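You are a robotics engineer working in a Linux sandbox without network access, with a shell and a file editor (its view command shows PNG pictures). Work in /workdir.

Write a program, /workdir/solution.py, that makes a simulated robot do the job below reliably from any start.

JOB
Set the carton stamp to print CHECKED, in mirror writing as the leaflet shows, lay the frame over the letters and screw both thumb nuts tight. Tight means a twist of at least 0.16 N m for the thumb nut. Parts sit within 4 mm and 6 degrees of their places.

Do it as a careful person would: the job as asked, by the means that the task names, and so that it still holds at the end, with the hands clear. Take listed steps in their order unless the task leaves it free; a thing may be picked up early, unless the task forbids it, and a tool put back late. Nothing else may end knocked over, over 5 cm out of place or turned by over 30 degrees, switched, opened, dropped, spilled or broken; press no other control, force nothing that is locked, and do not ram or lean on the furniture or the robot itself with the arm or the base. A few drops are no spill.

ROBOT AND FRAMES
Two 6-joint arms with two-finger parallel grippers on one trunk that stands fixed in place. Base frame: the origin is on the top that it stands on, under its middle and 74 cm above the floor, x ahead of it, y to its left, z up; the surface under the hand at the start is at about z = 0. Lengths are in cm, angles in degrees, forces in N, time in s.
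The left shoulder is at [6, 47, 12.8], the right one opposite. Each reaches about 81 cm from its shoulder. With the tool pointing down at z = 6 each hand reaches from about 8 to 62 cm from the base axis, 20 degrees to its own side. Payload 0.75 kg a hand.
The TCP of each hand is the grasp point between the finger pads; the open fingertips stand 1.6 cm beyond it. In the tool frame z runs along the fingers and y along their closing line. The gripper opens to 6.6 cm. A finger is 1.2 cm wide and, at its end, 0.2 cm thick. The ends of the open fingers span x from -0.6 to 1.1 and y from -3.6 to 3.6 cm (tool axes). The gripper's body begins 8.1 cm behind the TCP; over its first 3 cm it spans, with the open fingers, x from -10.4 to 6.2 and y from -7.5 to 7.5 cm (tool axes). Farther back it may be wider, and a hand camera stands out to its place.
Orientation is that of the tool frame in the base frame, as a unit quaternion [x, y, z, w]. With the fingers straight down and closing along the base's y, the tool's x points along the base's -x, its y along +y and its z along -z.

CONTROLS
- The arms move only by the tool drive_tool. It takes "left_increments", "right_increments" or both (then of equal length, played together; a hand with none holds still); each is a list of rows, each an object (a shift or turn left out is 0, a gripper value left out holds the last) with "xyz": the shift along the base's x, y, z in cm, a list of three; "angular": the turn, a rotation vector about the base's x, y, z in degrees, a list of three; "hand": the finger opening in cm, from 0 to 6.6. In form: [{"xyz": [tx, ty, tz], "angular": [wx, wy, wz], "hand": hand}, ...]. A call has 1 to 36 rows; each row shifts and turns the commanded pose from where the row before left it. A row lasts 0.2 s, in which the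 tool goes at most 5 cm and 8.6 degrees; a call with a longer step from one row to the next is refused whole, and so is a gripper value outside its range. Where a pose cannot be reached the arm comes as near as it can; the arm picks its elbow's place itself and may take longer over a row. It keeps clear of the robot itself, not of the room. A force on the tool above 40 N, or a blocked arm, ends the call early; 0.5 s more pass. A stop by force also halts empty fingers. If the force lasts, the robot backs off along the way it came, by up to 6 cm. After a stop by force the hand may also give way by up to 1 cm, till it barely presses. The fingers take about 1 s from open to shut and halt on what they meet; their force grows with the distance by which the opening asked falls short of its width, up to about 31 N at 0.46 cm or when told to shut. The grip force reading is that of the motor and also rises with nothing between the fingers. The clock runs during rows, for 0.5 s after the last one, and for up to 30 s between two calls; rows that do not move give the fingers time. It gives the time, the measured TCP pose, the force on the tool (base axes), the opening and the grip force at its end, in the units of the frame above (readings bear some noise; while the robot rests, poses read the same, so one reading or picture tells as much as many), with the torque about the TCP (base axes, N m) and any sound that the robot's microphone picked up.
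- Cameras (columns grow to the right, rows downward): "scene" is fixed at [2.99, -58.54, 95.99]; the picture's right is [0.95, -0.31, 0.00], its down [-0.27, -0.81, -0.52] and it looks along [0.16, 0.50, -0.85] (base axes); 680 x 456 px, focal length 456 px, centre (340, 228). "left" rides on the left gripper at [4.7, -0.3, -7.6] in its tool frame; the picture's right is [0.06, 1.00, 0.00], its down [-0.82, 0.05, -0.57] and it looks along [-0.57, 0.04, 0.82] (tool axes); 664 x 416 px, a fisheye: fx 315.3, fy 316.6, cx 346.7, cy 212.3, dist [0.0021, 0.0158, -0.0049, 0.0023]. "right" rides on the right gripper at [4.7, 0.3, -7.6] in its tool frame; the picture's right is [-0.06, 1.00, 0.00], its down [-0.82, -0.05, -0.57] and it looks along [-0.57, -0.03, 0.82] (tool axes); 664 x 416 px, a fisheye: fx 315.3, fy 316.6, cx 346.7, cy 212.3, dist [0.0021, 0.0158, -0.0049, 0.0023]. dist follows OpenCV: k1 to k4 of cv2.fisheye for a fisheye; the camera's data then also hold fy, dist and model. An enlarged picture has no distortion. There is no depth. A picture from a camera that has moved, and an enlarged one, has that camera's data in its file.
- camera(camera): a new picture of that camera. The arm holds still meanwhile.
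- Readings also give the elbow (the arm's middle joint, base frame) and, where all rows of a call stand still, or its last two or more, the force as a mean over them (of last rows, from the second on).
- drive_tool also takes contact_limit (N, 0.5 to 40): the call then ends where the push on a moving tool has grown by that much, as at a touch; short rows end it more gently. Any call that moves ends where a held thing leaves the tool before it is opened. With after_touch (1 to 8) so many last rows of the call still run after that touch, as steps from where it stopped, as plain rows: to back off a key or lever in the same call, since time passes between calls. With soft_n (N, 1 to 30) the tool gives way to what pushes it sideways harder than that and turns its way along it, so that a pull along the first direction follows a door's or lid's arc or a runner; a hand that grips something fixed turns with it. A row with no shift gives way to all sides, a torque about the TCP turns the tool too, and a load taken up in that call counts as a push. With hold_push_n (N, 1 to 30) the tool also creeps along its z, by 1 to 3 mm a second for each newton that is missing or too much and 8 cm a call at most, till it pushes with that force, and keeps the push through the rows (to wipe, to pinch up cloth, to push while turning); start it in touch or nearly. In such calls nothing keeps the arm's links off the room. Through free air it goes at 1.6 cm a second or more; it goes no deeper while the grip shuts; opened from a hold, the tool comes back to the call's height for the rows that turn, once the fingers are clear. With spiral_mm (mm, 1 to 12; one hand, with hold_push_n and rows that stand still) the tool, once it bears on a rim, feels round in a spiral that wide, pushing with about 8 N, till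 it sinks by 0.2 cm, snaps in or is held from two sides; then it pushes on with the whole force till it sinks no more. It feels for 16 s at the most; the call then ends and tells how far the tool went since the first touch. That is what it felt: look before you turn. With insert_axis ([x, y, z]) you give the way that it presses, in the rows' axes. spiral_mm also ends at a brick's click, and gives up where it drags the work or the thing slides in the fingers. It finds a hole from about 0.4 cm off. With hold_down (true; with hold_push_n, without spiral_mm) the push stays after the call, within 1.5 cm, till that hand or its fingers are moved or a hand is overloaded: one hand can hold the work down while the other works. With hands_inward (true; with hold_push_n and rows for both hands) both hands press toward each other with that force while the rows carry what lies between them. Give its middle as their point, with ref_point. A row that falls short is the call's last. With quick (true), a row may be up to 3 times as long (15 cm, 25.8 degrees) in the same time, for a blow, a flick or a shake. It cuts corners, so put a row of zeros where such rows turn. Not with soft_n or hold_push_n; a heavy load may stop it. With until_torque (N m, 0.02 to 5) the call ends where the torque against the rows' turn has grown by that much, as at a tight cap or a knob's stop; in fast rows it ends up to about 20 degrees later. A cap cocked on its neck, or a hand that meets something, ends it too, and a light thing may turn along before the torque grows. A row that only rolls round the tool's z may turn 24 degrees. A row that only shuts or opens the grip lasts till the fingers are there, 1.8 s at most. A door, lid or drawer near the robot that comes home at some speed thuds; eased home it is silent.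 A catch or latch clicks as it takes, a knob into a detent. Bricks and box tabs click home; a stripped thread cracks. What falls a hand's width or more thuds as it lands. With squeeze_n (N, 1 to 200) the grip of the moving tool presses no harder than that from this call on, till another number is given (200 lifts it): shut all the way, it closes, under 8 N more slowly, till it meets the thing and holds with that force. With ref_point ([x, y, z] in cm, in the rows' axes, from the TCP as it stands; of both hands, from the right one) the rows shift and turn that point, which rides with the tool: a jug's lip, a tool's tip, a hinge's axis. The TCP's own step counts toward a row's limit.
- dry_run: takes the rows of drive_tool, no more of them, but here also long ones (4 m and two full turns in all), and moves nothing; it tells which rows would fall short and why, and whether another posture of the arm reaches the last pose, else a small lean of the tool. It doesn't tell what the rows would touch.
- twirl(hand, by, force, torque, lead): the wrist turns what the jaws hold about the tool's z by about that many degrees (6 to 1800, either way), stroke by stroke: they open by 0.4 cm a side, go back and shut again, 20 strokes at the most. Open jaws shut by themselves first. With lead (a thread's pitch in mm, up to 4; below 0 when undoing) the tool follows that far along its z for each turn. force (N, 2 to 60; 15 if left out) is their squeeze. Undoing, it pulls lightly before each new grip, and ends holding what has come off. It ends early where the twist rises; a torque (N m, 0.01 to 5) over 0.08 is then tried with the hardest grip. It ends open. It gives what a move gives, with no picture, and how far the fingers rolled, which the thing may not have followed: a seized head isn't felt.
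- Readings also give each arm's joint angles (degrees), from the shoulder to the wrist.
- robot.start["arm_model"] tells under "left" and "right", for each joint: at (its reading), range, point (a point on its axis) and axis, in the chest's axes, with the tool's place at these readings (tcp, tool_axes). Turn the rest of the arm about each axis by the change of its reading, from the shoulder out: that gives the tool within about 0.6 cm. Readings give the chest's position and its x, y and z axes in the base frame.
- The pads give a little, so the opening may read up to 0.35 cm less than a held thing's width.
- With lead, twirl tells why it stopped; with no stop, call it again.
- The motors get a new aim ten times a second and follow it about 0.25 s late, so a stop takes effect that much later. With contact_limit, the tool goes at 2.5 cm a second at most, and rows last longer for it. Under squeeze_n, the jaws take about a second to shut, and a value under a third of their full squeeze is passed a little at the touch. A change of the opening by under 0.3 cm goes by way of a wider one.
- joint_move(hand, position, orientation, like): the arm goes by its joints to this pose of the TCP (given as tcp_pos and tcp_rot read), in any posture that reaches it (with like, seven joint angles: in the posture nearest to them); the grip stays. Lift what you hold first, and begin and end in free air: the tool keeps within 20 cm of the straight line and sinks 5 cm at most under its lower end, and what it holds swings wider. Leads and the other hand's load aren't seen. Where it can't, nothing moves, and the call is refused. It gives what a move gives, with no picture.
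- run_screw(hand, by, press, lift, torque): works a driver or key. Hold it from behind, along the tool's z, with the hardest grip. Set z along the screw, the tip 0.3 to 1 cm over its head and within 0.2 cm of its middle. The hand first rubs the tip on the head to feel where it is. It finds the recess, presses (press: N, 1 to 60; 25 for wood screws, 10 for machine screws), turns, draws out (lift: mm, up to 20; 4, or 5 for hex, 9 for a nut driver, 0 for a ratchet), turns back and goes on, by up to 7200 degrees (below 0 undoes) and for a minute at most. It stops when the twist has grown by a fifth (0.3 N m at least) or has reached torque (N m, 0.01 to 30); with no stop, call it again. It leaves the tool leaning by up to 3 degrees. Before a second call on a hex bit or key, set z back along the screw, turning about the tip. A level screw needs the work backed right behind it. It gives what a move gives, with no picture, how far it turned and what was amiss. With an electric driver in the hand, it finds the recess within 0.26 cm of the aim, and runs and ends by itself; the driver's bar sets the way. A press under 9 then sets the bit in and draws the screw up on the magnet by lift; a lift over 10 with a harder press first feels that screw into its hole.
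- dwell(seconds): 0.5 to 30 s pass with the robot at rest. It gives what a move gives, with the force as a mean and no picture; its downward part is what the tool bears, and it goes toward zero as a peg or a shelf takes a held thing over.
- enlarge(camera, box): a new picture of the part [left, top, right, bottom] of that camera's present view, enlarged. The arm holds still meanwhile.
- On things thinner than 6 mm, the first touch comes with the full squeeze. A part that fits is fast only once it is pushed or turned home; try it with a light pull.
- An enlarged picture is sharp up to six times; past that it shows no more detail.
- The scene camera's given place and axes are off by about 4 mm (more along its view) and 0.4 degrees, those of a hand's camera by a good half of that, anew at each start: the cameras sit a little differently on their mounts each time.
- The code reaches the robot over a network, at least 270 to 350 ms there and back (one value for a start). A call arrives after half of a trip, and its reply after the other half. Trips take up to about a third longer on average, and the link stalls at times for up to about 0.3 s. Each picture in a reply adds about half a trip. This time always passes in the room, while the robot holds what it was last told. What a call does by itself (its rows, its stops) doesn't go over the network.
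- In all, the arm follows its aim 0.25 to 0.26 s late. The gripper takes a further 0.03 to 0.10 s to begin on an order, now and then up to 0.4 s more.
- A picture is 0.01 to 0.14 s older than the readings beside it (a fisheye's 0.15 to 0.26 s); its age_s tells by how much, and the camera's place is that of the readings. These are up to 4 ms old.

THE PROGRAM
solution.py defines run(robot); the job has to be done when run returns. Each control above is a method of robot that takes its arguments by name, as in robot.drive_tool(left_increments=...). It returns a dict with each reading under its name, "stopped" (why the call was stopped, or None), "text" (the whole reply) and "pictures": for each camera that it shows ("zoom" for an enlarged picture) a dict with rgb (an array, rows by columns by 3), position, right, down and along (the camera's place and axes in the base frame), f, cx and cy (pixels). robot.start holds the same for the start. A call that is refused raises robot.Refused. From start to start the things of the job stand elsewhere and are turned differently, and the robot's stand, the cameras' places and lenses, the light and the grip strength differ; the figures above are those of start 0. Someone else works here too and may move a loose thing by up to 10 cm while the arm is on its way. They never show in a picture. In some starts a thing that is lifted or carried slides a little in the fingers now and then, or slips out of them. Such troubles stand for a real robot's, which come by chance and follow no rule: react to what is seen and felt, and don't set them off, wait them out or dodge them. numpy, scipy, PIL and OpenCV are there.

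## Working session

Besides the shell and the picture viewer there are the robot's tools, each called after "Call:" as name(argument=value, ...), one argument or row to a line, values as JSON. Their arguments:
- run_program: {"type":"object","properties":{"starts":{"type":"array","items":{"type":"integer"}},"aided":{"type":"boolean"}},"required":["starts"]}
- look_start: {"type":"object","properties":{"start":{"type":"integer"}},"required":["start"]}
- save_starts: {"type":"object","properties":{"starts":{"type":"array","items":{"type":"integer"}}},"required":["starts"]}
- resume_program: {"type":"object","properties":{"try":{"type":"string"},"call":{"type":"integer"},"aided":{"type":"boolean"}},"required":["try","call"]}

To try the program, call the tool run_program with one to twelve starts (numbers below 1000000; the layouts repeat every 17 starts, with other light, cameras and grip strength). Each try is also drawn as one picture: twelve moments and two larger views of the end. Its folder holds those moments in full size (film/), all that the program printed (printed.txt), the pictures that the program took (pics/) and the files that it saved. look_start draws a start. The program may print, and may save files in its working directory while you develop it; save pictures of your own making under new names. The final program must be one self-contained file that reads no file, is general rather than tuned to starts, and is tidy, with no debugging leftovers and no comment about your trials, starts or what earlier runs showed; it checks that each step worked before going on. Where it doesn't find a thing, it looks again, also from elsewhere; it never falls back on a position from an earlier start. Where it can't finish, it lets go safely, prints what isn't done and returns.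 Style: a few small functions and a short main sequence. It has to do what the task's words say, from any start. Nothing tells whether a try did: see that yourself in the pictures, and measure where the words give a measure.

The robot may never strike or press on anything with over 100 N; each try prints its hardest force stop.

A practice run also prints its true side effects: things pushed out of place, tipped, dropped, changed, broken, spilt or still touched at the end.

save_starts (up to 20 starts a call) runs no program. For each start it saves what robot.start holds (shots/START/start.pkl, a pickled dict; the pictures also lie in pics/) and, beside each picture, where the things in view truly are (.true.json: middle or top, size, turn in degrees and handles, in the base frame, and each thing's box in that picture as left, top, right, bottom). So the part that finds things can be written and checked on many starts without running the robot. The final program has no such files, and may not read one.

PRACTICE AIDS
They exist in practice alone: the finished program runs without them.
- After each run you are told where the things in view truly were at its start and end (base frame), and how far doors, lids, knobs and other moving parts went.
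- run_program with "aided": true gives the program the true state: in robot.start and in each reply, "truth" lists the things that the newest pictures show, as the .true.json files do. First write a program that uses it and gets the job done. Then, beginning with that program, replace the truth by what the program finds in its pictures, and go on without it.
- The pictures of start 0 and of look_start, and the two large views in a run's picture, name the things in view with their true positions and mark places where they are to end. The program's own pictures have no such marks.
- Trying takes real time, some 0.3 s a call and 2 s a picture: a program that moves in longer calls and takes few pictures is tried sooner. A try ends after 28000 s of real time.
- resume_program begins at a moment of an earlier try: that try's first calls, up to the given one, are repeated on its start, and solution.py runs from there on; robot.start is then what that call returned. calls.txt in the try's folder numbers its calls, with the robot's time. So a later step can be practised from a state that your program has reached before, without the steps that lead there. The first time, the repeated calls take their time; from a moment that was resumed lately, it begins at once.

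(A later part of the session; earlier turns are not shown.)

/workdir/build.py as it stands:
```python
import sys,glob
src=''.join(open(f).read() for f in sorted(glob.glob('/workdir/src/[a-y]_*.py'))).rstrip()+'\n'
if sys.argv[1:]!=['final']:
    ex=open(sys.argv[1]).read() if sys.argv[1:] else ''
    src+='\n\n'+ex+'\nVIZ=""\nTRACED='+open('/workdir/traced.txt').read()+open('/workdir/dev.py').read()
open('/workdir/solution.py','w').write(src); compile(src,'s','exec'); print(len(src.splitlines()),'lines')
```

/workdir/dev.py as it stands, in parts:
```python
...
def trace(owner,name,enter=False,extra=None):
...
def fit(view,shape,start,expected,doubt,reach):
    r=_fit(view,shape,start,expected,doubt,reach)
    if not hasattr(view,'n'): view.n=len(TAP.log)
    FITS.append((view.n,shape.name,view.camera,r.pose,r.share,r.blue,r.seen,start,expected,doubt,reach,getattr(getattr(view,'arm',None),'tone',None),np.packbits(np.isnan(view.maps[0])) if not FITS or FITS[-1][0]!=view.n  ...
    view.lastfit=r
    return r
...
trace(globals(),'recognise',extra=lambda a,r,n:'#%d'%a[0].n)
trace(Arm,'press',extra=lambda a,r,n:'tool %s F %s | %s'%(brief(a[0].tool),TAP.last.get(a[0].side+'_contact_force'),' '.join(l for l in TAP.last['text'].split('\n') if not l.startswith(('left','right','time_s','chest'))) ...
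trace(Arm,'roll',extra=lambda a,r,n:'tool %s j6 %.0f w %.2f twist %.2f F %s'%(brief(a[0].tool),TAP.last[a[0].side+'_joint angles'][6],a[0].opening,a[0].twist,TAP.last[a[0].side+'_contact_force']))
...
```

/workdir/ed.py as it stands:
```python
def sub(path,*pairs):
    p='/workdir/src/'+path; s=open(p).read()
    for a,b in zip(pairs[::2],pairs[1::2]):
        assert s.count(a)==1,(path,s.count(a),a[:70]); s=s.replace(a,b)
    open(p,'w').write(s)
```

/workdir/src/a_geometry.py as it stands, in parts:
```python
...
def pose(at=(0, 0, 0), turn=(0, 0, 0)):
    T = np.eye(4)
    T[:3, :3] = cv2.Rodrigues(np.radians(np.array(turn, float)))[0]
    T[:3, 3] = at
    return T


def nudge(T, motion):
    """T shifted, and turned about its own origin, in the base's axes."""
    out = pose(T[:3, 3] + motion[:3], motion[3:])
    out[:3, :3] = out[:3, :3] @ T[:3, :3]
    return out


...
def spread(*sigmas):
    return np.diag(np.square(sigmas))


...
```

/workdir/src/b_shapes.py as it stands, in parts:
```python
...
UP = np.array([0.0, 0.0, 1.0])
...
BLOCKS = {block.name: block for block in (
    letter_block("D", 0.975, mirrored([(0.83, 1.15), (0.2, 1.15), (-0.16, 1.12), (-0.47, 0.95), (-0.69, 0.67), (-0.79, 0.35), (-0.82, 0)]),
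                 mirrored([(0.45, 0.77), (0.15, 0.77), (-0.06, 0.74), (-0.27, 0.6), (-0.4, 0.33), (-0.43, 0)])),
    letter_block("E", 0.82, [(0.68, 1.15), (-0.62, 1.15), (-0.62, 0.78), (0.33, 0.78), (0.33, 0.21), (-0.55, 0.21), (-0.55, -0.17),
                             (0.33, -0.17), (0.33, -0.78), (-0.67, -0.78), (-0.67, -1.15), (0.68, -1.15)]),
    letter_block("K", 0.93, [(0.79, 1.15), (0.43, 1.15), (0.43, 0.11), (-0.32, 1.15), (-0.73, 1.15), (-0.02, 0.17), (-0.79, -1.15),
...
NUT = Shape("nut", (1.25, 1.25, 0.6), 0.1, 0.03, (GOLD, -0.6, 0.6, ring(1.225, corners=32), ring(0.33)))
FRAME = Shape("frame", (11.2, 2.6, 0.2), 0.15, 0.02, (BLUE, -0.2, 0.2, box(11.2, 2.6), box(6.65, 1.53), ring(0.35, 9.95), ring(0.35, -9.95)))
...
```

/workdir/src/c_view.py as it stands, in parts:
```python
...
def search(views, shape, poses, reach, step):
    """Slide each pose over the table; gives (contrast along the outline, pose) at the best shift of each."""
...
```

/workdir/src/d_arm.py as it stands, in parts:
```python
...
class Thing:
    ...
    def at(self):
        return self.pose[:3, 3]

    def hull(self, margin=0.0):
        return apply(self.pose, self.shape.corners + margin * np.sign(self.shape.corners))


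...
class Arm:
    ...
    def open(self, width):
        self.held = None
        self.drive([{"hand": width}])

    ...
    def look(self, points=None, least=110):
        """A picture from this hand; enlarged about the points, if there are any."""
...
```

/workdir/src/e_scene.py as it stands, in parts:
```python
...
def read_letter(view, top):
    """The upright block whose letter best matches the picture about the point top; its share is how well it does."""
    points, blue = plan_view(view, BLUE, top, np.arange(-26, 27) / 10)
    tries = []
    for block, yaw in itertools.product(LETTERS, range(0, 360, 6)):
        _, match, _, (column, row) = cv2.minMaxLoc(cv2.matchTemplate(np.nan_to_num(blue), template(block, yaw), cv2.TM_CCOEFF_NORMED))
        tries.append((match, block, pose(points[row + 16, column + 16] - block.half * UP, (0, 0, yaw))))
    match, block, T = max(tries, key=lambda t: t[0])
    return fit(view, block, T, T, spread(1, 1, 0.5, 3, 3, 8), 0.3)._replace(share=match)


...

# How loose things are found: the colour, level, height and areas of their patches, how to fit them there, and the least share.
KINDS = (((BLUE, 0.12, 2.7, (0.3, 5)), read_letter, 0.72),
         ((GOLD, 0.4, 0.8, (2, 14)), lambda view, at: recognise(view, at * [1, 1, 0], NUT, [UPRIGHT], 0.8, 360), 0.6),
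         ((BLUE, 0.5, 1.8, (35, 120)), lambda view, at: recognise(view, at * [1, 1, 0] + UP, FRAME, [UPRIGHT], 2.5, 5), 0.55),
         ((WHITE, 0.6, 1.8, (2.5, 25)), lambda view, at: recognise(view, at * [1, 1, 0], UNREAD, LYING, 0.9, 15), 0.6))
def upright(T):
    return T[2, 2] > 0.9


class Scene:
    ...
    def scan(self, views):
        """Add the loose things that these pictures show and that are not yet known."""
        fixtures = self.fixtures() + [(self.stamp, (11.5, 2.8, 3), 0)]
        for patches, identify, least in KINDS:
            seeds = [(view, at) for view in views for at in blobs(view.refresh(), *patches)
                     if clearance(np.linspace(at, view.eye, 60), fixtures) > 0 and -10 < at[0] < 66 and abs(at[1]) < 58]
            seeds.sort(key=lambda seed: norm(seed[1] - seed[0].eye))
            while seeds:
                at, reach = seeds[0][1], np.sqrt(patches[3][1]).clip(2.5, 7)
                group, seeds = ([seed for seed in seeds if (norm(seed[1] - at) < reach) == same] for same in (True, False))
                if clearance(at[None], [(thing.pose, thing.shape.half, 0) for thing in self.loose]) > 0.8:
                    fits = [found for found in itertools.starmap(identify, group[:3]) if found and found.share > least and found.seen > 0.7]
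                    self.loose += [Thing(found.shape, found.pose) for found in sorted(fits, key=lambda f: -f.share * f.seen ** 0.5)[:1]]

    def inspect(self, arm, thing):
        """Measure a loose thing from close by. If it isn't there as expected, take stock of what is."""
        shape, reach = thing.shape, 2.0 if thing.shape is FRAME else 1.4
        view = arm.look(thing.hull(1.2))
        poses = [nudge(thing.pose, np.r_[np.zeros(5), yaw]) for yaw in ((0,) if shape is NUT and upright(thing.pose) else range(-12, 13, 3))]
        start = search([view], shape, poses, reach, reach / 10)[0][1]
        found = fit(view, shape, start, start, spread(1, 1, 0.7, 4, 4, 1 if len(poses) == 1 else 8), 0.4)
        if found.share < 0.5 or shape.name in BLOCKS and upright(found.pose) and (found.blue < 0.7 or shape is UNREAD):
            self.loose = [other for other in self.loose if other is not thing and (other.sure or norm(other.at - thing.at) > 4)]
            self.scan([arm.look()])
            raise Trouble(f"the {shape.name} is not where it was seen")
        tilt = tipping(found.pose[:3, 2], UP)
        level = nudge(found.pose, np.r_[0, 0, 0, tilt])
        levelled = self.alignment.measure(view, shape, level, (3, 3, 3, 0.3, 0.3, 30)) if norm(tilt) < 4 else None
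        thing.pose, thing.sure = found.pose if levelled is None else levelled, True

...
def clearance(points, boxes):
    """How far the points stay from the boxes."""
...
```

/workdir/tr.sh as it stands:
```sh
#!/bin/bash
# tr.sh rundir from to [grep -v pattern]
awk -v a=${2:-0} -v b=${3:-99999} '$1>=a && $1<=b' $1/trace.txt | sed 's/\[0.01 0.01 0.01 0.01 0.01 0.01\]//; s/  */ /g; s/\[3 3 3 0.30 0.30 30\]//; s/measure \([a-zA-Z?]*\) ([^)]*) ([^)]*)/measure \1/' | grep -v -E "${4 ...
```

View /workdir/v/a.png

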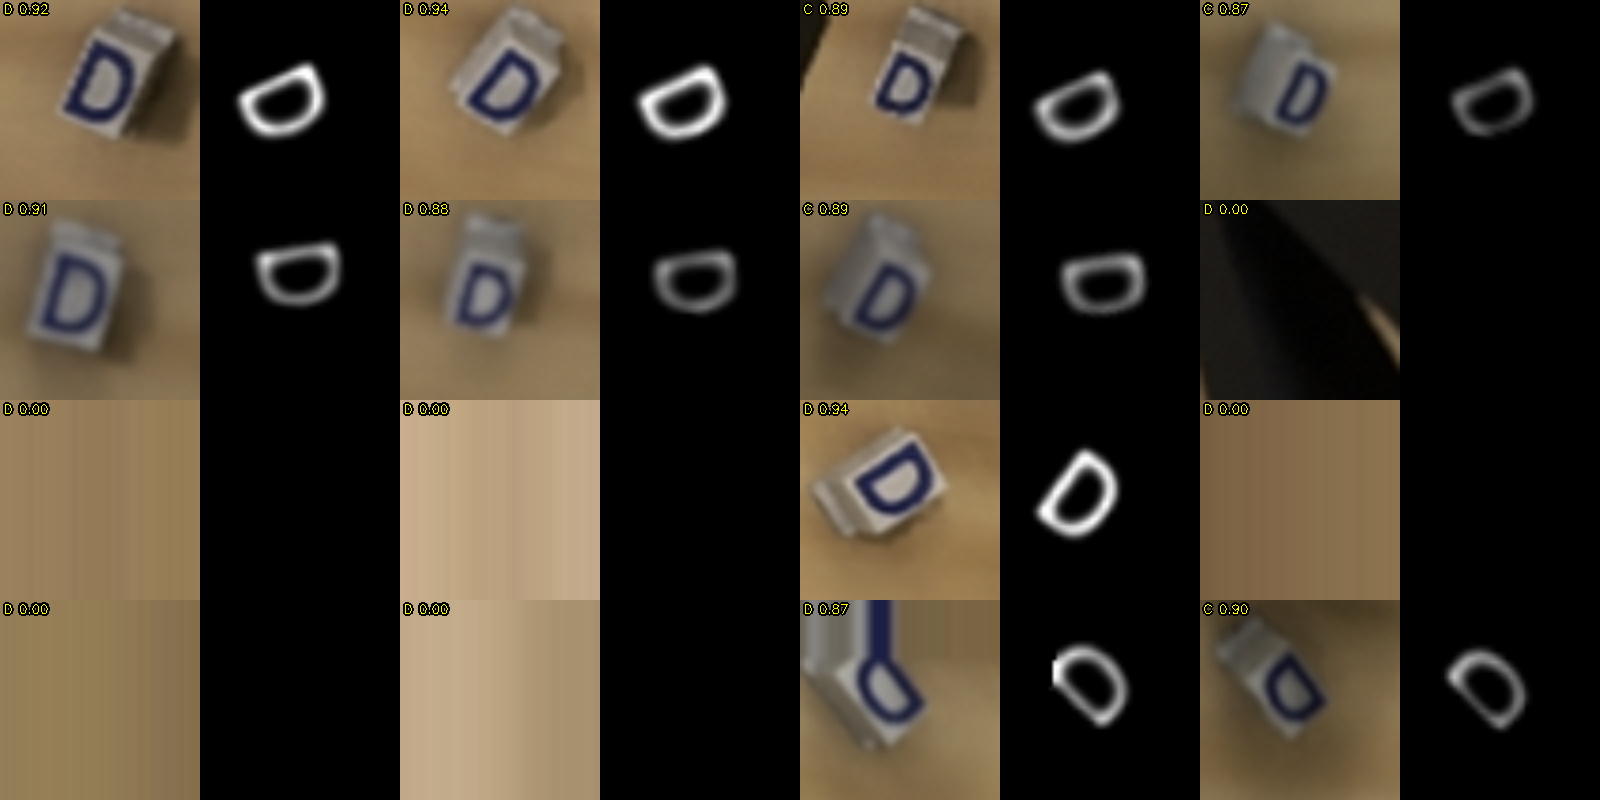

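```bash
cd /workdir && python3 - <<'F'
from ed import sub
sub('e_scene.py',
"""    return fit(view, block, T, T, spread(1, 1, 0.5, 3, 3, 8), 0.3)._replace(share=match)
""","""    found = fit(view, block, T, T, spread(1, 1, 0.5, 3, 3, 8), 0.3)
    return found._replace(share=match * (found.blue > 0.45))
""",
"2.5, 5), 0.55),","2.5, 5), 0.65),",
"""                    fits = [found for found in itertools.starmap(identify, group[:3]) if found and found.share > least and found.seen > 0.7]
""","""                    fits = [found for found in itertools.starmap(identify, group[:3])
                            if found and found.share > least and found.seen > 0.7 and clearance(found.pose[None, :3, 3], fixtures) > 0.8]
""",
"""        shape, reach = thing.shape, 2.0 if thing.shape is FRAME else 1.4
        view = arm.look(thing.hull(1.2))
        poses = [nudge(thing.pose, np.r_[np.zeros(5), yaw]) for yaw in ((0,) if shape is NUT and upright(thing.pose) else range(-12, 13, 3))]
        start = search([view], shape, poses, reach, reach / 10)[0][1]
        found = fit(view, shape, start, start, spread(1, 1, 0.7, 4, 4, 1 if len(poses) == 1 else 8), 0.4)
        if found.share""","""        view, guesses = arm.look(thing.hull(1.2)), [thing]
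        if thing.shape.name in BLOCKS and not thing.sure:
            read = read_letter(view, thing.at + UP * (1.35 if upright(thing.pose) else 2.7 - thing.at[2]))
            if read.share > 0.8:
                guesses = [read] if upright(thing.pose) else [read, thing]
        found = max((refit(view, guess.shape, guess.pose) for guess in guesses), key=lambda f: f.share)
        shape = thing.shape = found.shape
        if found.share""",
"""# How loose things are found""","""def refit(view, shape, T):
    \"\"\"Fit a shape that was last seen in the pose T.\"\"\"
    reach, yaws = 2.0 if shape is FRAME else 1.4, (0,) if shape is NUT else range(-12, 13, 3)
    start = search([view], shape, [nudge(T, np.r_[np.zeros(5), yaw]) for yaw in yaws], reach, reach / 10)[0][1]
    return fit(view, shape, start, start, spread(1, 1, 0.7, 4, 4, 1 if shape is NUT else 8), 0.4)


# How loose things are found""")
s=open('dev.py').read()
s=s.replace("trace(Arm,'press'","trace(globals(),'read_letter',extra=lambda a,r,n:'#%d'%a[0].n)\ntrace(Arm,'press'",1)
open('dev.py','w').write(s)
F
grep -n "KINDS" src/*.py; python3 build.py
```

```text
src/e_scene.py:65:KINDS = (((BLUE, 0.12, 2.7, (0.3, 5)), read_letter, 0.72),
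src/e_scene.py:160:        for patches, identify, least in KINDS:
1276 lines
```

Call:
run_program(
  starts=[19,23,26,31,33,29,17,21],
)

```text
start 19: the program ran to its end; ended at 1456 s after 772 calls; force stops 0; side effects: none; picture: runs/014_start19/film.png
truly, at the start (base frame, cm): letter d block middle [11.4, 27.9, 1.3], turned -92.0 degrees; letter e block middle [36.8, 24.8, 1.7], turned 25.0 degrees; letter k block middle [40.6, -0.3, 1.3], turned 70.0 degrees; letter c block middle [45.5, 27.6, 1.3], turned 174.0 degrees; letter e block middle [15.7, -2.1, 1.3], turned -72.0 degrees; letter h block middle [22.5, 16.8, 1.3], turned 12.0 degrees; letter c block middle [37.1, 16.1, 1.7], turned 95.0 degrees; type frame middle [40.9, -39.4, 1.6], turned -72.0 degrees; thumb nut middle [10.9, -18.3, 0.6], turned 169.0 degrees; thumb nut middle [38.6, -5.7, 0.6], turned -78.0 degrees; carton stamp middle [30.0, -10.0, 5.8], turned -90.0 degrees; letter a block middle [36.8, 11.2, 1.7], turned -93.0 degrees; type tray middle [33.6, 19.1, 0.5], turned -91.0 degrees; stamp leaflet middle [62.5, -8.3, 13.3], turned -99.0 degrees; frame rest middle [40.9, -39.4, 0.7], turned -72.0 degrees
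truly, at the end (base frame, cm): letter d block middle [30.0, -4.4, 9.8], turned -90.0 degrees; letter e block middle [30.0, -11.5, 9.8], turned -90.0 degrees; letter k block middle [30.0, -8.0, 9.8], turned -90.0 degrees; letter c block middle [30.0, -15.3, 9.8], turned -90.0 degrees; letter e block middle [30.0, -6.2, 9.8], turned -90.0 degrees; letter h block middle [30.0, -13.4, 9.8], turned 90.0 degrees; letter c block middle [30.0, -9.8, 9.8], turned -90.0 degrees; type frame middle [30.0, -9.9, 9.3], turned -90.0 degrees; thumb nut middle [30.0, -19.9, 10.1], turned 59.0 degrees; thumb nut middle [30.0, -0.1, 10.1], turned -138.0 degrees; frame rest middle [40.9, -39.4, 0.7], turned -72.0 degrees; type tray middle [33.6, 19.1, 0.5], turned -91.0 degrees; carton stamp middle [30.0, -10.0, 5.8], turned -90.0 degrees; letter a block middle [36.8, 11.2, 1.7], turned -93.0 degrees
Done.
calls 772 pics 156 sim 1456 real 2353 cpu 138 troubles 0

start 23: the program ran to its end; ended at 1502 s after 805 calls; force stops 0; side effects: none; picture: runs/014_start23/film.png
truly, at the start (base frame, cm): letter d block middle [17.5, 2.6, 1.3], turned -86.0 degrees; letter e block middle [44.9, -6.1, 1.3], turned -93.0 degrees; letter k block middle [30.6, 28.2, 1.7], turned -77.0 degrees; letter c block middle [49.0, 9.2, 1.3], turned -53.0 degrees; letter e block middle [39.1, -6.2, 1.3], turned -49.0 degrees; letter h block middle [22.2, 22.8, 1.3], turned 118.0 degrees; letter c block middle [41.3, -16.5, 1.3], turned -25.0 degrees; type frame middle [39.4, -46.7, 1.6], turned -127.0 degrees; thumb nut middle [20.7, -18.5, 0.6], turned 72.0 degrees; thumb nut middle [39.4, -23.4, 0.6], turned -89.0 degrees; carton stamp middle [30.0, -15.0, 5.8], turned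 -90.0 degrees; letter a block middle [35.3, 10.2, 1.7], turned -91.0 degrees; type tray middle [31.8, 18.0, 0.5], turned -89.0 degrees; stamp leaflet middle [61.3, -16.8, 13.3], turned -95.0 degrees; frame rest middle [39.4, -46.7, 0.7], turned -127.0 degrees
truly, at the end (base frame, cm): letter d block middle [29.9, -9.5, 9.8], turned -90.0 degrees; letter e block middle [29.9, -11.3, 9.8], turned -90.0 degrees; letter k block middle [29.9, -13.1, 9.8], turned -90.0 degrees; letter c block middle [29.9, -20.4, 9.8], turned -90.0 degrees; letter e block middle [29.9, -16.6, 9.8], turned -90.0 degrees; letter h block middle [29.9, -18.5, 9.8], turned -90.0 degrees; letter c block middle [29.9, -14.9, 9.8], turned -90.0 degrees; type frame middle [30.0, -15.0, 9.3], turned 90.0 degrees; thumb nut middle [30.0, -25.0, 10.1], turned -41.0 degrees; thumb nut middle [30.0, -5.1, 10.1], turned 140.0 degrees; frame rest middle [39.4, -46.7, 0.7], turned -127.0 degrees; carton stamp middle [30.0, -15.0, 5.8], turned -90.0 degrees; type tray middle [31.8, 18.0, 0.5], turned -89.0 degrees; letter a block middle [35.3, 10.2, 1.7], turned -91.0 degrees
At the E: the E is not where it was seen.
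At the E: the E is not where it was seen.
At the E: the E is not where it was seen.
At the K: the K is not where it was seen.
At the E: the E has slipped out of the fingers.
At the E: the ? is not where it was seen.
At the E: the ? is not where it was seen.
At the nut: the nut has slipped out of the fingers.
Done.
calls 805 pics 170 sim 1502 real 2352 cpu 171 troubles 8

start 26: the program ran to its end; ended at 1305 s after 664 calls; force stops 0; side effects: none; picture: runs/014_start26/film.png
truly, at the start (base frame, cm): letter d block middle [47.5, 14.4, 1.3], turned -114.0 degrees; letter e block middle [17.3, -16.4, 1.3], turned -91.0 degrees; letter k block middle [31.7, 15.4, 1.7], turned 84.0 degrees; letter c block middle [44.5, -2.1, 1.3], turned 162.0 degrees; letter e block middle [20.0, 6.2, 1.3], turned 17.0 degrees; letter h block middle [32.9, 35.4, 1.3], turned -149.0 degrees; letter c block middle [9.9, 30.6, 1.3], turned -148.0 degrees; type frame middle [42.2, -31.4, 1.6], turned -103.0 degrees; thumb nut middle [22.8, -37.8, 0.6], turned 6.0 degrees; thumb nut middle [21.4, -27.9, 0.6], turned -44.0 degrees; carton stamp middle [30.0, -10.0, 5.8], turned -90.0 degrees; letter a block middle [36.0, 10.9, 1.7], turned -92.0 degrees; type tray middle [32.6, 18.7, 0.5], turned -90.0 degrees; frame rest middle [42.2, -31.4, 0.7], turned -103.0 degrees; stamp leaflet middle [62.4, -16.5, 13.3], turned -83.0 degrees
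truly, at the end (base frame, cm): letter d block middle [30.0, -4.6, 9.8], turned -90.0 degrees; letter e block middle [30.0, -11.8, 9.8], turned -90.0 degrees; letter k block middle [30.0, -8.2, 9.8], turned -90.0 degrees; letter c block middle [30.0, -15.5, 9.8], turned -90.0 degrees; letter e block middle [30.0, -6.4, 9.8], turned -90.0 degrees; letter h block middle [30.0, -13.6, 9.8], turned -90.0 degrees; letter c block middle [30.0, -10.0, 9.8], turned -90.0 degrees; type frame middle [29.9, -10.1, 9.3], turned -90.0 degrees; thumb nut middle [30.0, -20.0, 10.1], turned -97.0 degrees; thumb nut middle [30.0, -0.1, 10.1], turned -167.0 degrees; frame rest middle [42.2, -31.4, 0.7], turned -103.0 degrees; type tray middle [32.6, 18.7, 0.5], turned -90.0 degrees; carton stamp middle [30.0, -10.0, 5.8], turned -90.0 degrees; letter a block middle [36.0, 10.9, 1.7], turned -92.0 degrees
Done.
calls 664 pics 141 sim 1305 real 2164 cpu 125 troubles 0

start 31: the program ran to its end; ended at 547 s after 313 calls; force stops 0; side effects: none; picture: runs/014_start31/film.png
truly, at the start (base frame, cm): letter d block middle [55.4, 23.0, 1.3], turned -150.0 degrees; letter e block middle [19.1, -0.4, 1.3], turned -82.0 degrees; letter k block middle [39.4, -7.0, 1.3], turned 33.0 degrees; letter c block middle [51.7, 10.2, 1.3], turned -49.0 degrees; letter e block middle [15.4, 35.1, 1.3], turned 147.0 degrees; letter h block middle [33.2, 24.4, 1.7], turned -79.0 degrees; letter c block middle [36.6, 6.8, 1.3], turned -118.0 degrees; type frame middle [35.2, -37.6, 1.6], turned -63.0 degrees; thumb nut middle [11.9, -19.2, 0.6], turned 113.0 degrees; thumb nut middle [19.6, -40.0, 0.6], turned -147.0 degrees; carton stamp middle [30.0, -10.0, 5.8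], turned -90.0 degrees; letter a block middle [35.6, 16.4, 1.7], turned -94.0 degrees; type tray middle [32.6, 24.3, 0.5], turned -92.0 degrees; stamp leaflet middle [58.0, -22.9, 13.3], turned -85.0 degrees; frame rest middle [35.2, -37.6, 0.7], turned -63.0 degrees
truly, at the end (base frame, cm): letter d block middle [30.0, -4.4, 9.8], turned -90.0 degrees; letter e block middle [30.0, -6.2, 9.8], turned -90.0 degrees; letter k block middle [39.4, -7.0, 1.3], turned 33.0 degrees; letter c block middle [51.7, 10.2, 1.3], turned -49.0 degrees; letter e block middle [15.4, 35.1, 1.3], turned 147.0 degrees; letter h block middle [33.2, 24.4, 1.7], turned -79.0 degrees; letter c block middle [36.6, 6.8, 1.3], turned -118.0 degrees; type frame middle [35.2, -37.6, 1.6], turned -63.0 degrees; thumb nut middle [11.9, -19.2, 0.6], turned 113.0 degrees; thumb nut middle [19.6, -40.0, 0.6], turned -147.0 degrees; frame rest middle [35.2, -37.6, 0.7], turned -63.0 degrees; type tray middle [32.6, 24.3, 0.5], turned -92.0 degrees; carton stamp middle [29.9, -10.0, 5.8], turned -90.0 degrees; letter a block middle [35.6, 16.4, 1.7], turned -94.0 degrees; stamp leaflet middle [58.0, -22.9, 13.3], turned -85.0 degrees
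At the K: the K is out of reach.
At the K: the K is out of reach.
At the K: the K is out of reach.
At the K: the K is out of reach.
At the K: the K is out of reach.
At the K: the K is out of reach.
At the K: the K is out of reach.
At the K: the K is out of reach.
Not done: K, C, E, H, C, frame, nut, nut
calls 313 pics 72 sim 547 real 1082 cpu 82 troubles 8

start 33: the program did not end by itself; ended at 1065 s after 580 calls; force stops 0; side effects: none; picture: runs/014_start33/film.png
truly, at the start (base frame, cm): letter d block middle [31.8, -3.5, 1.3], turned 91.0 degrees; letter e block middle [22.2, 23.5, 1.7], turned -24.0 degrees; letter k block middle [35.7, 27.6, 1.3], turned 70.0 degrees; letter c block middle [27.0, 29.2, 1.7], turned 0.0 degrees; letter e block middle [31.4, 1.5, 1.3], turned -59.0 degrees; letter h block middle [33.7, 7.7, 1.3], turned 158.0 degrees; letter c block middle [6.8, 14.2, 1.3], turned 139.0 degrees; type frame middle [25.7, -40.3, 1.6], turned -121.0 degrees; thumb nut middle [32.9, -23.8, 0.6], turned 64.0 degrees; thumb nut middle [14.0, -26.5, 0.6], turned 81.0 degrees; carton stamp middle [20.0, -10.0, 5.8], turned -90.0 degrees; letter a block middle [26.3, 11.7, 1.7], turned -92.0 degrees; stamp leaflet middle [51.6, -9.7, 13.3], turned -76.0 degrees; type tray middle [23.0, 19.5, 0.5], turned -90.0 degrees; frame rest middle [25.7, -40.3, 0.7], turned -121.0 degrees
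truly, at the end (base frame, cm): letter d block middle [20.0, -4.4, 9.8], turned -90.0 degrees; letter e block middle [20.1, -6.2, 9.8], turned -90.0 degrees; letter k block middle [20.1, -8.0, 9.8], turned -90.0 degrees; letter c block middle [27.0, 29.2, 1.7], turned 0.0 degrees; letter e block middle [20.1, -11.5, 9.8], turned -90.0 degrees; letter h block middle [33.7, 7.7, 1.3], turned 158.0 degrees; letter c block middle [20.0, -9.8, 9.8], turned -90.0 degrees; type frame middle [25.7, -40.3, 1.6], turned -121.0 degrees; thumb nut middle [32.9, -23.8, 0.6], turned 64.0 degrees; thumb nut middle [14.0, -26.5, 0.6], turned 81.0 degrees; frame rest middle [25.7, -40.3, 0.7], turned -121.0 degrees; type tray middle [23.0, 19.5, 0.5], turned -90.0 degrees; carton stamp middle [20.1, -10.0, 5.8], turned -90.0 degrees; letter a block middle [26.3, 11.7, 1.7], turned -92.0 degrees
At the E: the E does not sit in its place.
At the E: no E is to be seen within reach.
At the E: no E is to be seen within reach.
At the E: no E is to be seen within reach.
At the E: no E is to be seen within reach.
At the E: no E is to be seen within reach.

start 29: the program ran to its end; ended at 1622 s after 911 calls; force stops 0; side effects: none; picture: runs/014_start29/film.png
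truly, at the start (base frame, cm): letter d block middle [44.4, -8.2, 1.3], turned -176.0 degrees; letter e block middle [21.0, 36.4, 1.3], turned 69.0 degrees; letter k block middle [53.1, 16.2, 1.3], turned -107.0 degrees; letter e block middle [13.7, 25.4, 1.3], turned -34.0 degrees; letter h block middle [9.0, 12.3, 1.3], turned -125.0 degrees; letter c block middle [48.9, -2.4, 1.3], turned 128.0 degrees; type frame middle [39.3, -35.3, 1.6], turned -96.0 degrees; thumb nut middle [30.8, -30.0, 0.6], turned 36.0 degrees; thumb nut middle [50.3, -38.2, 0.6], turned -5.0 degrees; carton stamp middle [30.0, -10.0, 5.8], turned -90.0 degrees; letter a block middle [36.3, 11.7, 1.7], turned -92.0 degrees; type tray middle [33.0, 19.5, 0.5], turned -90.0 degrees; frame rest middle [39.3, -35.3, 0.7], turned -96.0 degrees; stamp leaflet middle [63.8, -8.7, 13.3], turned -93.0 degrees
truly, at the end (base frame, cm): letter d block middle [30.1, -4.4, 9.8], turned -90.0 degrees; letter e block middle [30.1, -11.5, 9.8], turned -90.0 degrees; letter k block middle [30.1, -8.0, 9.8], turned -90.0 degrees; letter c block middle [30.1, -9.8, 9.8], turned -90.0 degrees; letter e block middle [30.1, -6.2, 9.8], turned -90.0 degrees; letter h block middle [30.0, -13.4, 9.8], turned -90.0 degrees; letter c block middle [30.1, -15.3, 9.8], turned -90.0 degrees; type frame middle [30.8, -13.0, 11.2], turned 73.0 degrees; thumb nut middle [30.8, -30.0, 0.6], turned 36.0 degrees; thumb nut middle [50.3, -38.2, 0.6], turned -5.0 degrees; frame rest middle [39.3, -35.3, 0.7], turned -96.0 degrees; type tray middle [33.0, 19.5, 0.5], turned -90.0 degrees; carton stamp middle [30.0, -10.0, 5.8], turned -90.0 degrees; letter a block middle [36.3, 11.7, 1.7], turned -92.0 degrees
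At the D: the D is not where it was seen.
At the E: the E has turned too far in the fingers.
At the C: the C has slipped out of the fingers.
At the frame: the frame has slipped out of the fingers.
At the frame: no frame is to be seen within reach.
At the frame: no frame is to be seen within reach.
At the frame: no frame is to be seen within reach.
At the frame: no frame is to be seen within reach.
At the frame: no frame is to be seen within reach.
At the frame: no frame is to be seen within reach.
At the frame: no frame is to be seen within reach.
Not done: frame, nut, nut
calls 911 pics 288 sim 1622 real 2415 cpu 219 troubles 11

start 17: the program ran to its end; ended at 1398 s after 740 calls; force stops 0; side effects: none; picture: runs/014_start17/film.png
truly, at the start (base frame, cm): letter d block middle [9.0, -1.6, 1.3], turned 136.0 degrees; letter e block middle [32.2, 29.2, 1.7], turned 8.0 degrees; letter k block middle [17.6, 30.2, 1.3], turned 49.0 degrees; letter c block middle [20.9, 7.5, 1.3], turned -122.0 degrees; letter e block middle [55.9, 12.6, 1.3], turned -31.0 degrees; letter h block middle [40.9, 2.5, 1.3], turned 78.0 degrees; letter c block middle [31.7, 19.2, 1.7], turned 32.0 degrees; type frame middle [37.8, -36.4, 1.6], turned -108.0 degrees; thumb nut middle [41.3, -18.3, 0.6], turned 40.0 degrees; thumb nut middle [21.7, -45.3, 0.6], turned 53.0 degrees; carton stamp middle [30.0, -10.0, 5.8], turned -90.0 degrees; type tray middle [34.7, 20.8, 0.5], turned -89.0 degrees; letter a block middle [38.1, 13.0, 1.7], turned -91.0 degrees; stamp leaflet middle [58.4, -15.5, 13.3], turned -87.0 degrees; frame rest middle [37.8, -36.4, 0.7], turned -108.0 degrees
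truly, at the end (base frame, cm): letter d block middle [29.9, -4.6, 9.8], turned -90.0 degrees; letter e block middle [29.9, -6.4, 9.8], turned -90.0 degrees; letter k block middle [30.0, -8.1, 9.8], turned -90.0 degrees; letter c block middle [30.0, -10.0, 9.8], turned -90.0 degrees; letter e block middle [30.0, -11.7, 9.8], turned -90.0 degrees; letter h block middle [30.0, -13.5, 9.8], turned -90.0 degrees; letter c block middle [30.0, -15.4, 9.8], turned -90.0 degrees; type frame middle [30.0, -10.0, 9.3], turned -90.0 degrees; thumb nut middle [30.0, -0.1, 10.1], turned -60.0 degrees; thumb nut middle [30.0, -20.0, 10.1], turned -39.0 degrees; frame rest middle [37.8, -36.4, 0.7], turned -108.0 degrees; type tray middle [34.7, 20.8, 0.5], turned -89.0 degrees; carton stamp middle [30.0, -10.0, 5.8], turned -90.0 degrees; letter a block middle [38.1, 13.0, 1.7], turned -91.0 degrees
At the E: the E has turned too far in the fingers.
Done.
calls 740 pics 142 sim 1398 real 2283 cpu 130 troubles 1

start 21: the program ran to its end; ended at 1279 s after 673 calls; force stops 0; side effects: none; picture: runs/014_start21/film.png
truly, at the start (base frame, cm): letter d block middle [-0.4, 16.5, 1.3], turned 162.0 degrees; letter e block middle [10.6, 8.6, 1.3], turned 58.0 degrees; letter k block middle [19.2, 27.8, 1.7], turned 31.0 degrees; letter c block middle [30.1, 16.2, 1.3], turned -130.0 degrees; letter e block middle [35.7, 23.0, 1.3], turned 41.0 degrees; letter h block middle [28.8, 5.3, 1.3], turned 51.0 degrees; letter c block middle [36.0, 14.8, 1.3], turned -54.0 degrees; type frame middle [29.5, -26.1, 1.6], turned -64.0 degrees; thumb nut middle [17.0, -37.0, 0.6], turned 178.0 degrees; thumb nut middle [3.0, -20.6, 0.6], turned -154.0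 degrees; carton stamp middle [20.0, 0.0, 5.8], turned -90.0 degrees; letter a block middle [24.0, 25.6, 1.7], turned -99.0 degrees; stamp leaflet middle [52.6, 0.5, 13.3], turned -90.0 degrees; type tray middle [21.7, 33.7, 0.5], turned -97.0 degrees; frame rest middle [29.5, -26.1, 0.7], turned -64.0 degrees
truly, at the end (base frame, cm): letter d block middle [20.0, 5.5, 9.8], turned -90.0 degrees; letter e block middle [20.0, -1.6, 9.8], turned -90.0 degrees; letter k block middle [20.0, 2.0, 9.8], turned -90.0 degrees; letter c block middle [19.9, -5.4, 9.8], turned -90.0 degrees; letter e block middle [20.0, 3.7, 9.8], turned -90.0 degrees; letter h block middle [20.0, -3.4, 9.8], turned -90.0 degrees; letter c block middle [20.0, 0.1, 9.8], turned -90.0 degrees; type frame middle [19.9, 0.1, 9.3], turned -90.0 degrees; thumb nut middle [20.0, 10.0, 10.1], turned 87.0 degrees; thumb nut middle [20.0, -9.9, 10.1], turned -149.0 degrees; type tray middle [21.7, 33.7, 0.5], turned -97.0 degrees; letter a block middle [24.0, 25.6, 1.7], turned -99.0 degrees; frame rest middle [29.5, -26.1, 0.7], turned -64.0 degrees
At the nut: something is in the hand's way.
Done.
calls 673 pics 130 sim 1278 real 2170 cpu 123 troubles 1
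```

```bash
cd /workdir && for s in 19 23 26 17 21; do echo == $s; grep -E "roll|SOUND|STOPPED" runs/014_start$s/trace.txt | tail -14 | cut -c1-200; done
```

```text
== 19
 673 1226.6   roll right 288 8 0.10 = None tool (29.60 0.06 12.11 y96.9 t179.6) j6 144 w 2.36 twist 0.03 F [2.7, 3.8, 7.0]
 683 1253.8   roll right 288 8 0.10 = None tool (29.69 -0.07 12.21 y96.8 t178.3) j6 143 w 2.35 twist 0.04 F [3.9, 7.4, 1.0]
 692 1281.2   roll right 288 8 0.10 = None tool (29.71 -0.04 11.92 y96.8 t177.5) j6 143 w 2.39 twist 0.04 F [4.4, 8.5, 0.3]
 702 1309.5   roll right 288 8 0.10 = None tool (29.67 -0.15 12.10 y96.5 t178.7) j6 143 w 2.38 twist 0.04 F [3.7, 5.9, 2.4]
 715 1339.4   roll right 288 8 0.10 = None tool (29.69 -0.05 12.14 y97.3 t178.0) j6 142 w 2.42 twist 0.04 F [3.5, 3.4, -1.5]
 728 1369.1   roll right 288 8 0.10 = None tool (29.72 -0.17 11.93 y96.5 t178.7) j6 143 w 2.37 twist 0.01 F [0.3, -0.3, 5.7]
 738 1395.8   roll right 288 8 0.10 = None tool (29.72 -0.11 11.74 y96.9 t178.0) j6 143 w 2.37 twist -0.00 F [3.7, 5.2, 3.1]
 750 1423.3 STOPPED drive_tool stopped in row 30 (right hand): the held thing left the tool; the commanded pose is now the measured one
 750 1423.3   roll right 288 8 0.10 = stopped in row 30 (right hand): the held thing left the tool; the commanded pose is now the measured one tool (28.19 0.33 12.09 y160.0 t177.2) j6 82 w 0.00 twist 
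 763 1441.9   roll right 4 2 = None tool (29.64 -0.18 11.38 y-63.1 t179.6) j6 -56 w 2.37 twist 0.11 F [-1.4, -2.4, 0.2]
 764 1443.2   roll right 4 2 = None tool (29.66 -0.19 11.38 y-67.0 t179.5) j6 -52 w 2.37 twist 0.11 F [0.0, -0.7, 2.3]
 765 1444.5   roll right 4 2 = None tool (29.66 -0.17 11.38 y-70.9 t179.5) j6 -48 w 2.37 twist 0.20 F [1.1, 1.0, 4.4]
 766 1445.8   roll right 4 2 = None tool (29.64 -0.16 11.38 y-74.7 t179.5) j6 -45 w 2.37 twist 0.23 F [1.1, -0.1, 1.3]
 767 1447.0   roll right 4 2 = None tool (29.65 -0.16 11.37 y-78.6 t179.5) j6 -41 w 2.38 twist 0.25 F [0.6, 0.2, 1.8]
== 23
 745 1372.9   roll right 288 8 0.10 = None tool (30.12 -5.30 12.21 y97.6 t177.6) j6 140 w 2.39 twist 0.05 F [5.3, 8.6, 1.6]
 754 1396.9   roll right 288 8 0.10 = None tool (30.14 -5.33 12.08 y97.4 t178.3) j6 140 w 2.36 twist 0.02 F [2.9, 4.4, 2.2]
 763 1422.2   roll right 288 8 0.10 = None tool (30.15 -5.31 11.92 y97.8 t177.9) j6 140 w 2.34 twist 0.01 F [3.7, 6.2, 2.8]
 772 1446.5   roll right 288 8 0.10 = None tool (30.18 -5.40 11.81 y97.4 t177.3) j6 140 w 2.39 twist 0.06 F [2.1, 3.7, 1.8]
 785 1473.7 STOPPED drive_tool stopped in row 30 (right hand): the torque grew by the amount asked; the commanded pose is now the measured one
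 785 1473.7   roll right 288 8 0.10 = stopped in row 30 (right hand): the torque grew by the amount asked; the commanded pose is now the measured one tool (29.86 -5.35 11.57 y160.7 t177.9) j6 78 w 2.3
 793 1486.0   roll right 4 2 = None tool (30.15 -5.45 11.55 y-63.4 t179.7) j6 -57 w 2.39 twist 0.11 F [2.7, 3.8, 0.5]
 794 1487.2   roll right 4 2 = None tool (30.19 -5.48 11.53 y-67.3 t179.6) j6 -53 w 2.39 twist 0.07 F [0.8, 1.8, -0.1]
 795 1488.4   roll right 4 2 = None tool (30.19 -5.48 11.53 y-71.3 t179.5) j6 -49 w 2.37 twist 0.04 F [1.8, 3.3, 0.4]
 796 1489.6   roll right 4 2 = None tool (30.19 -5.52 11.54 y-75.0 t179.4) j6 -45 w 2.33 twist 0.14 F [1.0, 2.4, -0.9]
 797 1490.8   roll right 4 2 = None tool (30.19 -5.51 11.52 y-78.7 t179.4) j6 -42 w 2.33 twist 0.16 F [3.2, 3.3, 1.9]
 798 1492.0   roll right 4 2 = None tool (30.19 -5.53 11.52 y-82.5 t179.3) j6 -38 w 2.33 twist 0.18 F [3.4, 2.4, 0.4]
 799 1493.2   roll right 4 2 = None tool (30.18 -5.57 11.55 y-86.3 t179.3) j6 -34 w 2.34 twist 0.23 F [1.8, 3.3, -0.2]
 800 1494.3   roll right 4 2 = None tool (30.18 -5.61 11.54 y-90.3 t179.2) j6 -30 w 2.34 twist 0.25 F [1.8, 1.3, 0.5]
== 26
 525  997.9   roll right 4 2 = None tool (29.90 -19.73 11.65 y-84.1 t179.5) j6 -48 w 2.31 twist 0.29 F [2.4, 1.7, -0.1]
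 566 1078.8   roll right 288 8 0.10 = None tool (29.79 0.14 12.26 y97.5 t177.9) j6 143 w 2.38 twist 0.06 F [4.1, 6.7, 1.6]
 579 1109.1   roll right 288 8 0.10 = None tool (29.78 0.13 12.02 y97.6 t179.3) j6 144 w 2.43 twist 0.04 F [1.0, 1.6, 8.1]
 593 1142.0   roll right 288 8 0.10 = None tool (29.80 0.25 11.96 y97.7 t179.0) j6 144 w 2.37 twist 0.02 F [0.4, 1.4, 6.5]
 606 1171.2   roll right 288 8 0.10 = None tool (29.87 0.12 11.75 y97.5 t178.5) j6 144 w 2.43 twist 0.01 F [-0.1, -0.4, 5.1]
 619 1200.6   roll right 288 8 0.10 = None tool (29.89 0.19 11.76 y97.5 t178.9) j6 144 w 2.38 twist 0.00 F [-0.6, 1.5, 4.1]
 632 1230.3   roll right 288 8 0.10 = None tool (29.86 0.08 11.57 y97.7 t178.5) j6 144 w 2.41 twist -0.00 F [0.0, -1.7, 2.4]
 640 1257.2   roll right 288 8 0.10 = None tool (29.89 -0.07 11.75 y97.4 t177.4) j6 143 w 2.38 twist 0.03 F [1.9, 3.9, 1.2]
 649 1280.9 STOPPED drive_tool stopped in row 26 (right hand): the torque grew by the amount asked; the commanded pose is now the measured one
 649 1280.9   roll right 288 8 0.10 = stopped in row 26 (right hand): the torque grew by the amount asked; the commanded pose is now the measured one tool (29.53 -0.12 12.40 y-171.2 t176.5) j6 53 w 2.
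 656 1292.3   roll right 4 2 = None tool (29.79 0.11 11.55 y-63.0 t179.7) j6 -55 w 2.38 twist 0.15 F [1.2, 1.9, 0.6]
 657 1293.5   roll right 4 2 = None tool (29.78 0.11 11.56 y-66.7 t179.6) j6 -51 w 2.38 twist 0.14 F [2.4, 4.2, 0.7]
 658 1294.8   roll right 4 2 = None tool (29.79 0.11 11.54 y-70.4 t179.6) j6 -48 w 2.38 twist 0.22 F [2.7, 3.8, 0.8]
 659 1296.2   roll right 4 2 = None tool (29.78 0.11 11.56 y-73.9 t179.4) j6 -44 w 2.39 twist 0.29 F [2.1, 2.5, -0.3]
== 17
 707 1339.9   roll right 4 2 = None tool (29.43 -0.08 11.60 y-135.8 t179.3) j6 18 w 2.36 twist 0.02 F [-0.9, -0.6, 0.4]
 708 1341.2   roll right 4 2 = None tool (29.41 -0.06 11.61 y-139.6 t179.3) j6 22 w 2.36 twist 0.02 F [1.2, 2.3, 0.3]
 709 1342.4   roll right 4 2 = None tool (29.40 -0.05 11.61 y-143.4 t179.2) j6 26 w 2.36 twist 0.01 F [-0.5, -0.7, 0.5]
 710 1343.7   roll right 4 2 = None tool (29.40 -0.04 11.61 y-147.6 t179.2) j6 30 w 2.36 twist 0.05 F [-0.9, -0.9, 1.3]
 711 1344.9   roll right 4 2 = None tool (29.40 -0.04 11.60 y-151.9 t179.1) j6 34 w 2.36 twist 0.03 F [-1.0, -1.7, -0.3]
 712 1346.2   roll right 4 2 = None tool (29.39 -0.03 11.60 y-155.6 t179.2) j6 38 w 2.36 twist 0.06 F [1.2, 2.7, 0.8]
 713 1347.5   roll right 4 2 = None tool (29.38 -0.02 11.60 y-159.5 t179.1) j6 42 w 2.36 twist 0.04 F [0.1, -0.1, 0.9]
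 722 1369.9 STOPPED drive_tool stopped in row 32 (right hand): the torque grew by the amount asked; the commanded pose is now the measured one
 722 1369.9   roll right 288 8 0.10 = stopped in row 32 (right hand): the torque grew by the amount asked; the commanded pose is now the measured one tool (29.56 0.07 11.70 y143.8 t176.6) j6 97 w 2.47
 731 1384.2   roll right 4 2 = None tool (29.58 0.04 11.56 y-63.5 t179.5) j6 -54 w 2.31 twist 0.13 F [1.7, 2.6, 0.1]
 732 1385.5   roll right 4 2 = None tool (29.58 0.05 11.57 y-67.2 t179.3) j6 -50 w 2.31 twist 0.18 F [2.6, 3.0, 0.4]
 733 1386.8   roll right 4 2 = None tool (29.57 0.05 11.58 y-70.7 t179.3) j6 -47 w 2.31 twist 0.20 F [3.7, 7.2, 0.1]
 734 1388.0   roll right 4 2 = None tool (29.56 0.07 11.58 y-74.1 t179.2) j6 -43 w 2.31 twist 0.27 F [2.1, 2.7, -1.0]
 735 1389.4   roll right 4 2 = None tool (29.56 0.05 11.59 y-77.9 t179.1) j6 -40 w 2.32 twist 0.39 F [1.7, 2.1, 0.4]
== 21
 655 1254.8   roll left 4 2 = None tool (20.29 10.57 11.59 y149.6 t179.7) j6 42 w 2.32 twist 0.02 F [1.1, -2.5, 2.1]
 656 1256.0   roll left 4 2 = None tool (20.30 10.58 11.59 y145.7 t179.5) j6 38 w 2.32 twist 0.05 F [0.5, -3.5, 0.3]
 657 1257.3   roll left 4 2 = None tool (20.30 10.61 11.60 y141.8 t179.4) j6 34 w 2.32 twist 0.03 F [1.6, -2.8, -0.2]
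 658 1258.5   roll left 4 2 = None tool (20.29 10.63 11.59 y137.5 t179.3) j6 30 w 2.32 twist 0.05 F [0.0, -2.5, 0.5]
 659 1259.8   roll left 4 2 = None tool (20.29 10.64 11.60 y133.9 t179.2) j6 26 w 2.32 twist 0.04 F [0.0, -0.9, 0.0]
 660 1261.0   roll left 4 2 = None tool (20.29 10.65 11.58 y129.7 t179.1) j6 22 w 2.32 twist 0.05 F [-0.4, -0.7, 2.4]
 661 1262.2   roll left 4 2 = None tool (20.30 10.64 11.59 y125.9 t179.1) j6 18 w 2.32 twist 0.02 F [1.2, -2.8, 0.8]
 662 1263.3   roll left 4 2 = None tool (20.30 10.65 11.59 y121.9 t179.0) j6 14 w 2.32 twist 0.09 F [0.3, -2.0, 0.9]
 663 1264.5   roll left 4 2 = None tool (20.31 10.64 11.60 y117.8 t178.8) j6 10 w 2.32 twist 0.08 F [0.0, -2.0, 0.5]
 664 1265.7   roll left 4 2 = None tool (20.31 10.64 11.60 y114.2 t178.8) j6 6 w 2.32 twist 0.07 F [0.8, -1.3, -0.5]
 665 1266.9   roll left 4 2 = None tool (20.32 10.64 11.60 y110.8 t178.7) j6 2 w 2.32 twist 0.15 F [1.2, -1.6, -0.4]
 666 1268.1   roll left 4 2 = None tool (20.33 10.64 11.61 y106.8 t178.6) j6 -2 w 2.32 twist 0.16 F [0.2, -1.2, 0.6]
 667 1269.3   roll left 4 2 = None tool (20.33 10.64 11.61 y103.3 t178.6) j6 -5 w 2.32 twist 0.22 F [0.6, -2.8, -1.8]
 668 1270.4   roll left 4 2 = None tool (20.35 10.65 11.62 y99.8 t178.5) j6 -9 w 2.32 twist 0.31 F [0.6, -3.0, 0.2]
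```

```bash
cd /workdir && free -m; ls runs/014_start33; cat runs/014_start33/printed.txt | tail -5; grep -n "does not sit" runs/014_start33/trace.txt | head; ./tr.sh runs/014_start33 225 290 "read_letter|recognise" 220 | tail -60
```

```text
               total        used        free      shared  buff/cache   available
Mem:            3987         262        3826          13          44        3724
Swap:              0           0           0
calls.txt
film
film.png
pics
printed.txt
solution.py
trace.txt
At the E: no E is to be seen within reach.
At the E: no E is to be seen within reach.
At the E: no E is to be seen within reach.
At the E: no E is to be seen within reach.
At the E: no E is to be seen within reach.
239: 230  377.5 ! check the E does not sit in its place
240: 230  377.5 ! set_letter the E does not sit in its place
 225 369.8 measure_held right = None #225 sh0.73 grip [ 0.26 -0. 1.4 0.38 -7.04 -0.09]
 225 369.8 measure stamp (20.12 -10.32 9.10 y-89.7 t0.0) [0.02 0.02 0.02 0.10 0.10 0.10] 1.00 = (20.12 -10.33 9.10 y-89.7 t0.0) #225 sh0.95 e [-0.07 0.25 -0.01 0.9 -0.91 -3.35]
 225 369.8 observe right = (1.93 0.06 0.59 y0.3 t3.7) [ 1.93 0.06 0.59 -0.37 3.68 0.26]
 226 374.2 press right 3 14 [-0.01 1. -0. ] = None tool (20.12 -12.32 10.97 y90.3 t169.0) F [-1.3, -5.1, 7.0] | 
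 227 374.2 measure_held right = None #227 sh0.90 grip [ 0.29 -0. 1.39 0.54 -6.14 -0.23]
 227 374.2 measure stamp (20.12 -10.32 9.10 y-89.7 t0.0) [0.02 0.02 0.02 0.10 0.10 0.10] 1.00 = (20.12 -10.32 9.10 y-89.7 t0.0) #227 sh0.94 e [-0.07 0.25 -0. 0.93 -0.86 -3.33]
 227 374.2 observe right = (1.50 0.05 0.60 y0.3 t4.8) [ 1.5 0.05 0.6 -0.58 4.75 0.35]
 230 377.5 measure stamp (20.12 -10.32 9.10 y-89.7 t0.0) [0.02 0.02 0.02 0.10 0.10 0.10] 1.00 = (20.13 -10.32 9.10 y-89.7 t0.0) #230 sh0.96 e [-0.14 0.25 -0.03 0.89 -0.67 -3.5 ]
 230 377.5 ! check the E does not sit in its place
 230 377.5 ! set_letter the E does not sit in its place
 230 377.5 > recover (1.51 0.00 0.75 y0.0 t0.0)
 232 380.9 > look_around [ 19.94 -12.22 0. ]
 237 390.3 < look_around = None 
 237 390.3 < recover = None 
 237 390.3 > set_letter E (1.51 0.00 0.75 y0.0 t0.0)
 237 390.3 > find E (1.51 0.00 0.75 y0.0 t0.0)
 264 440.3 survey [[8 6 60] [28 4 90] [40 14 120] [44 36 0] [27 38 0] [9 26 150]] = True H(33.78 7.19 1.23 y156.0 t0.3) C(27.05 28.74 1.69 y0.0 t1.4) A(26.26 11.22 1.58 y-89.9 t0.7) nut(33.57 -24.37 0.66 y-0.1 t1.5) nut(
```

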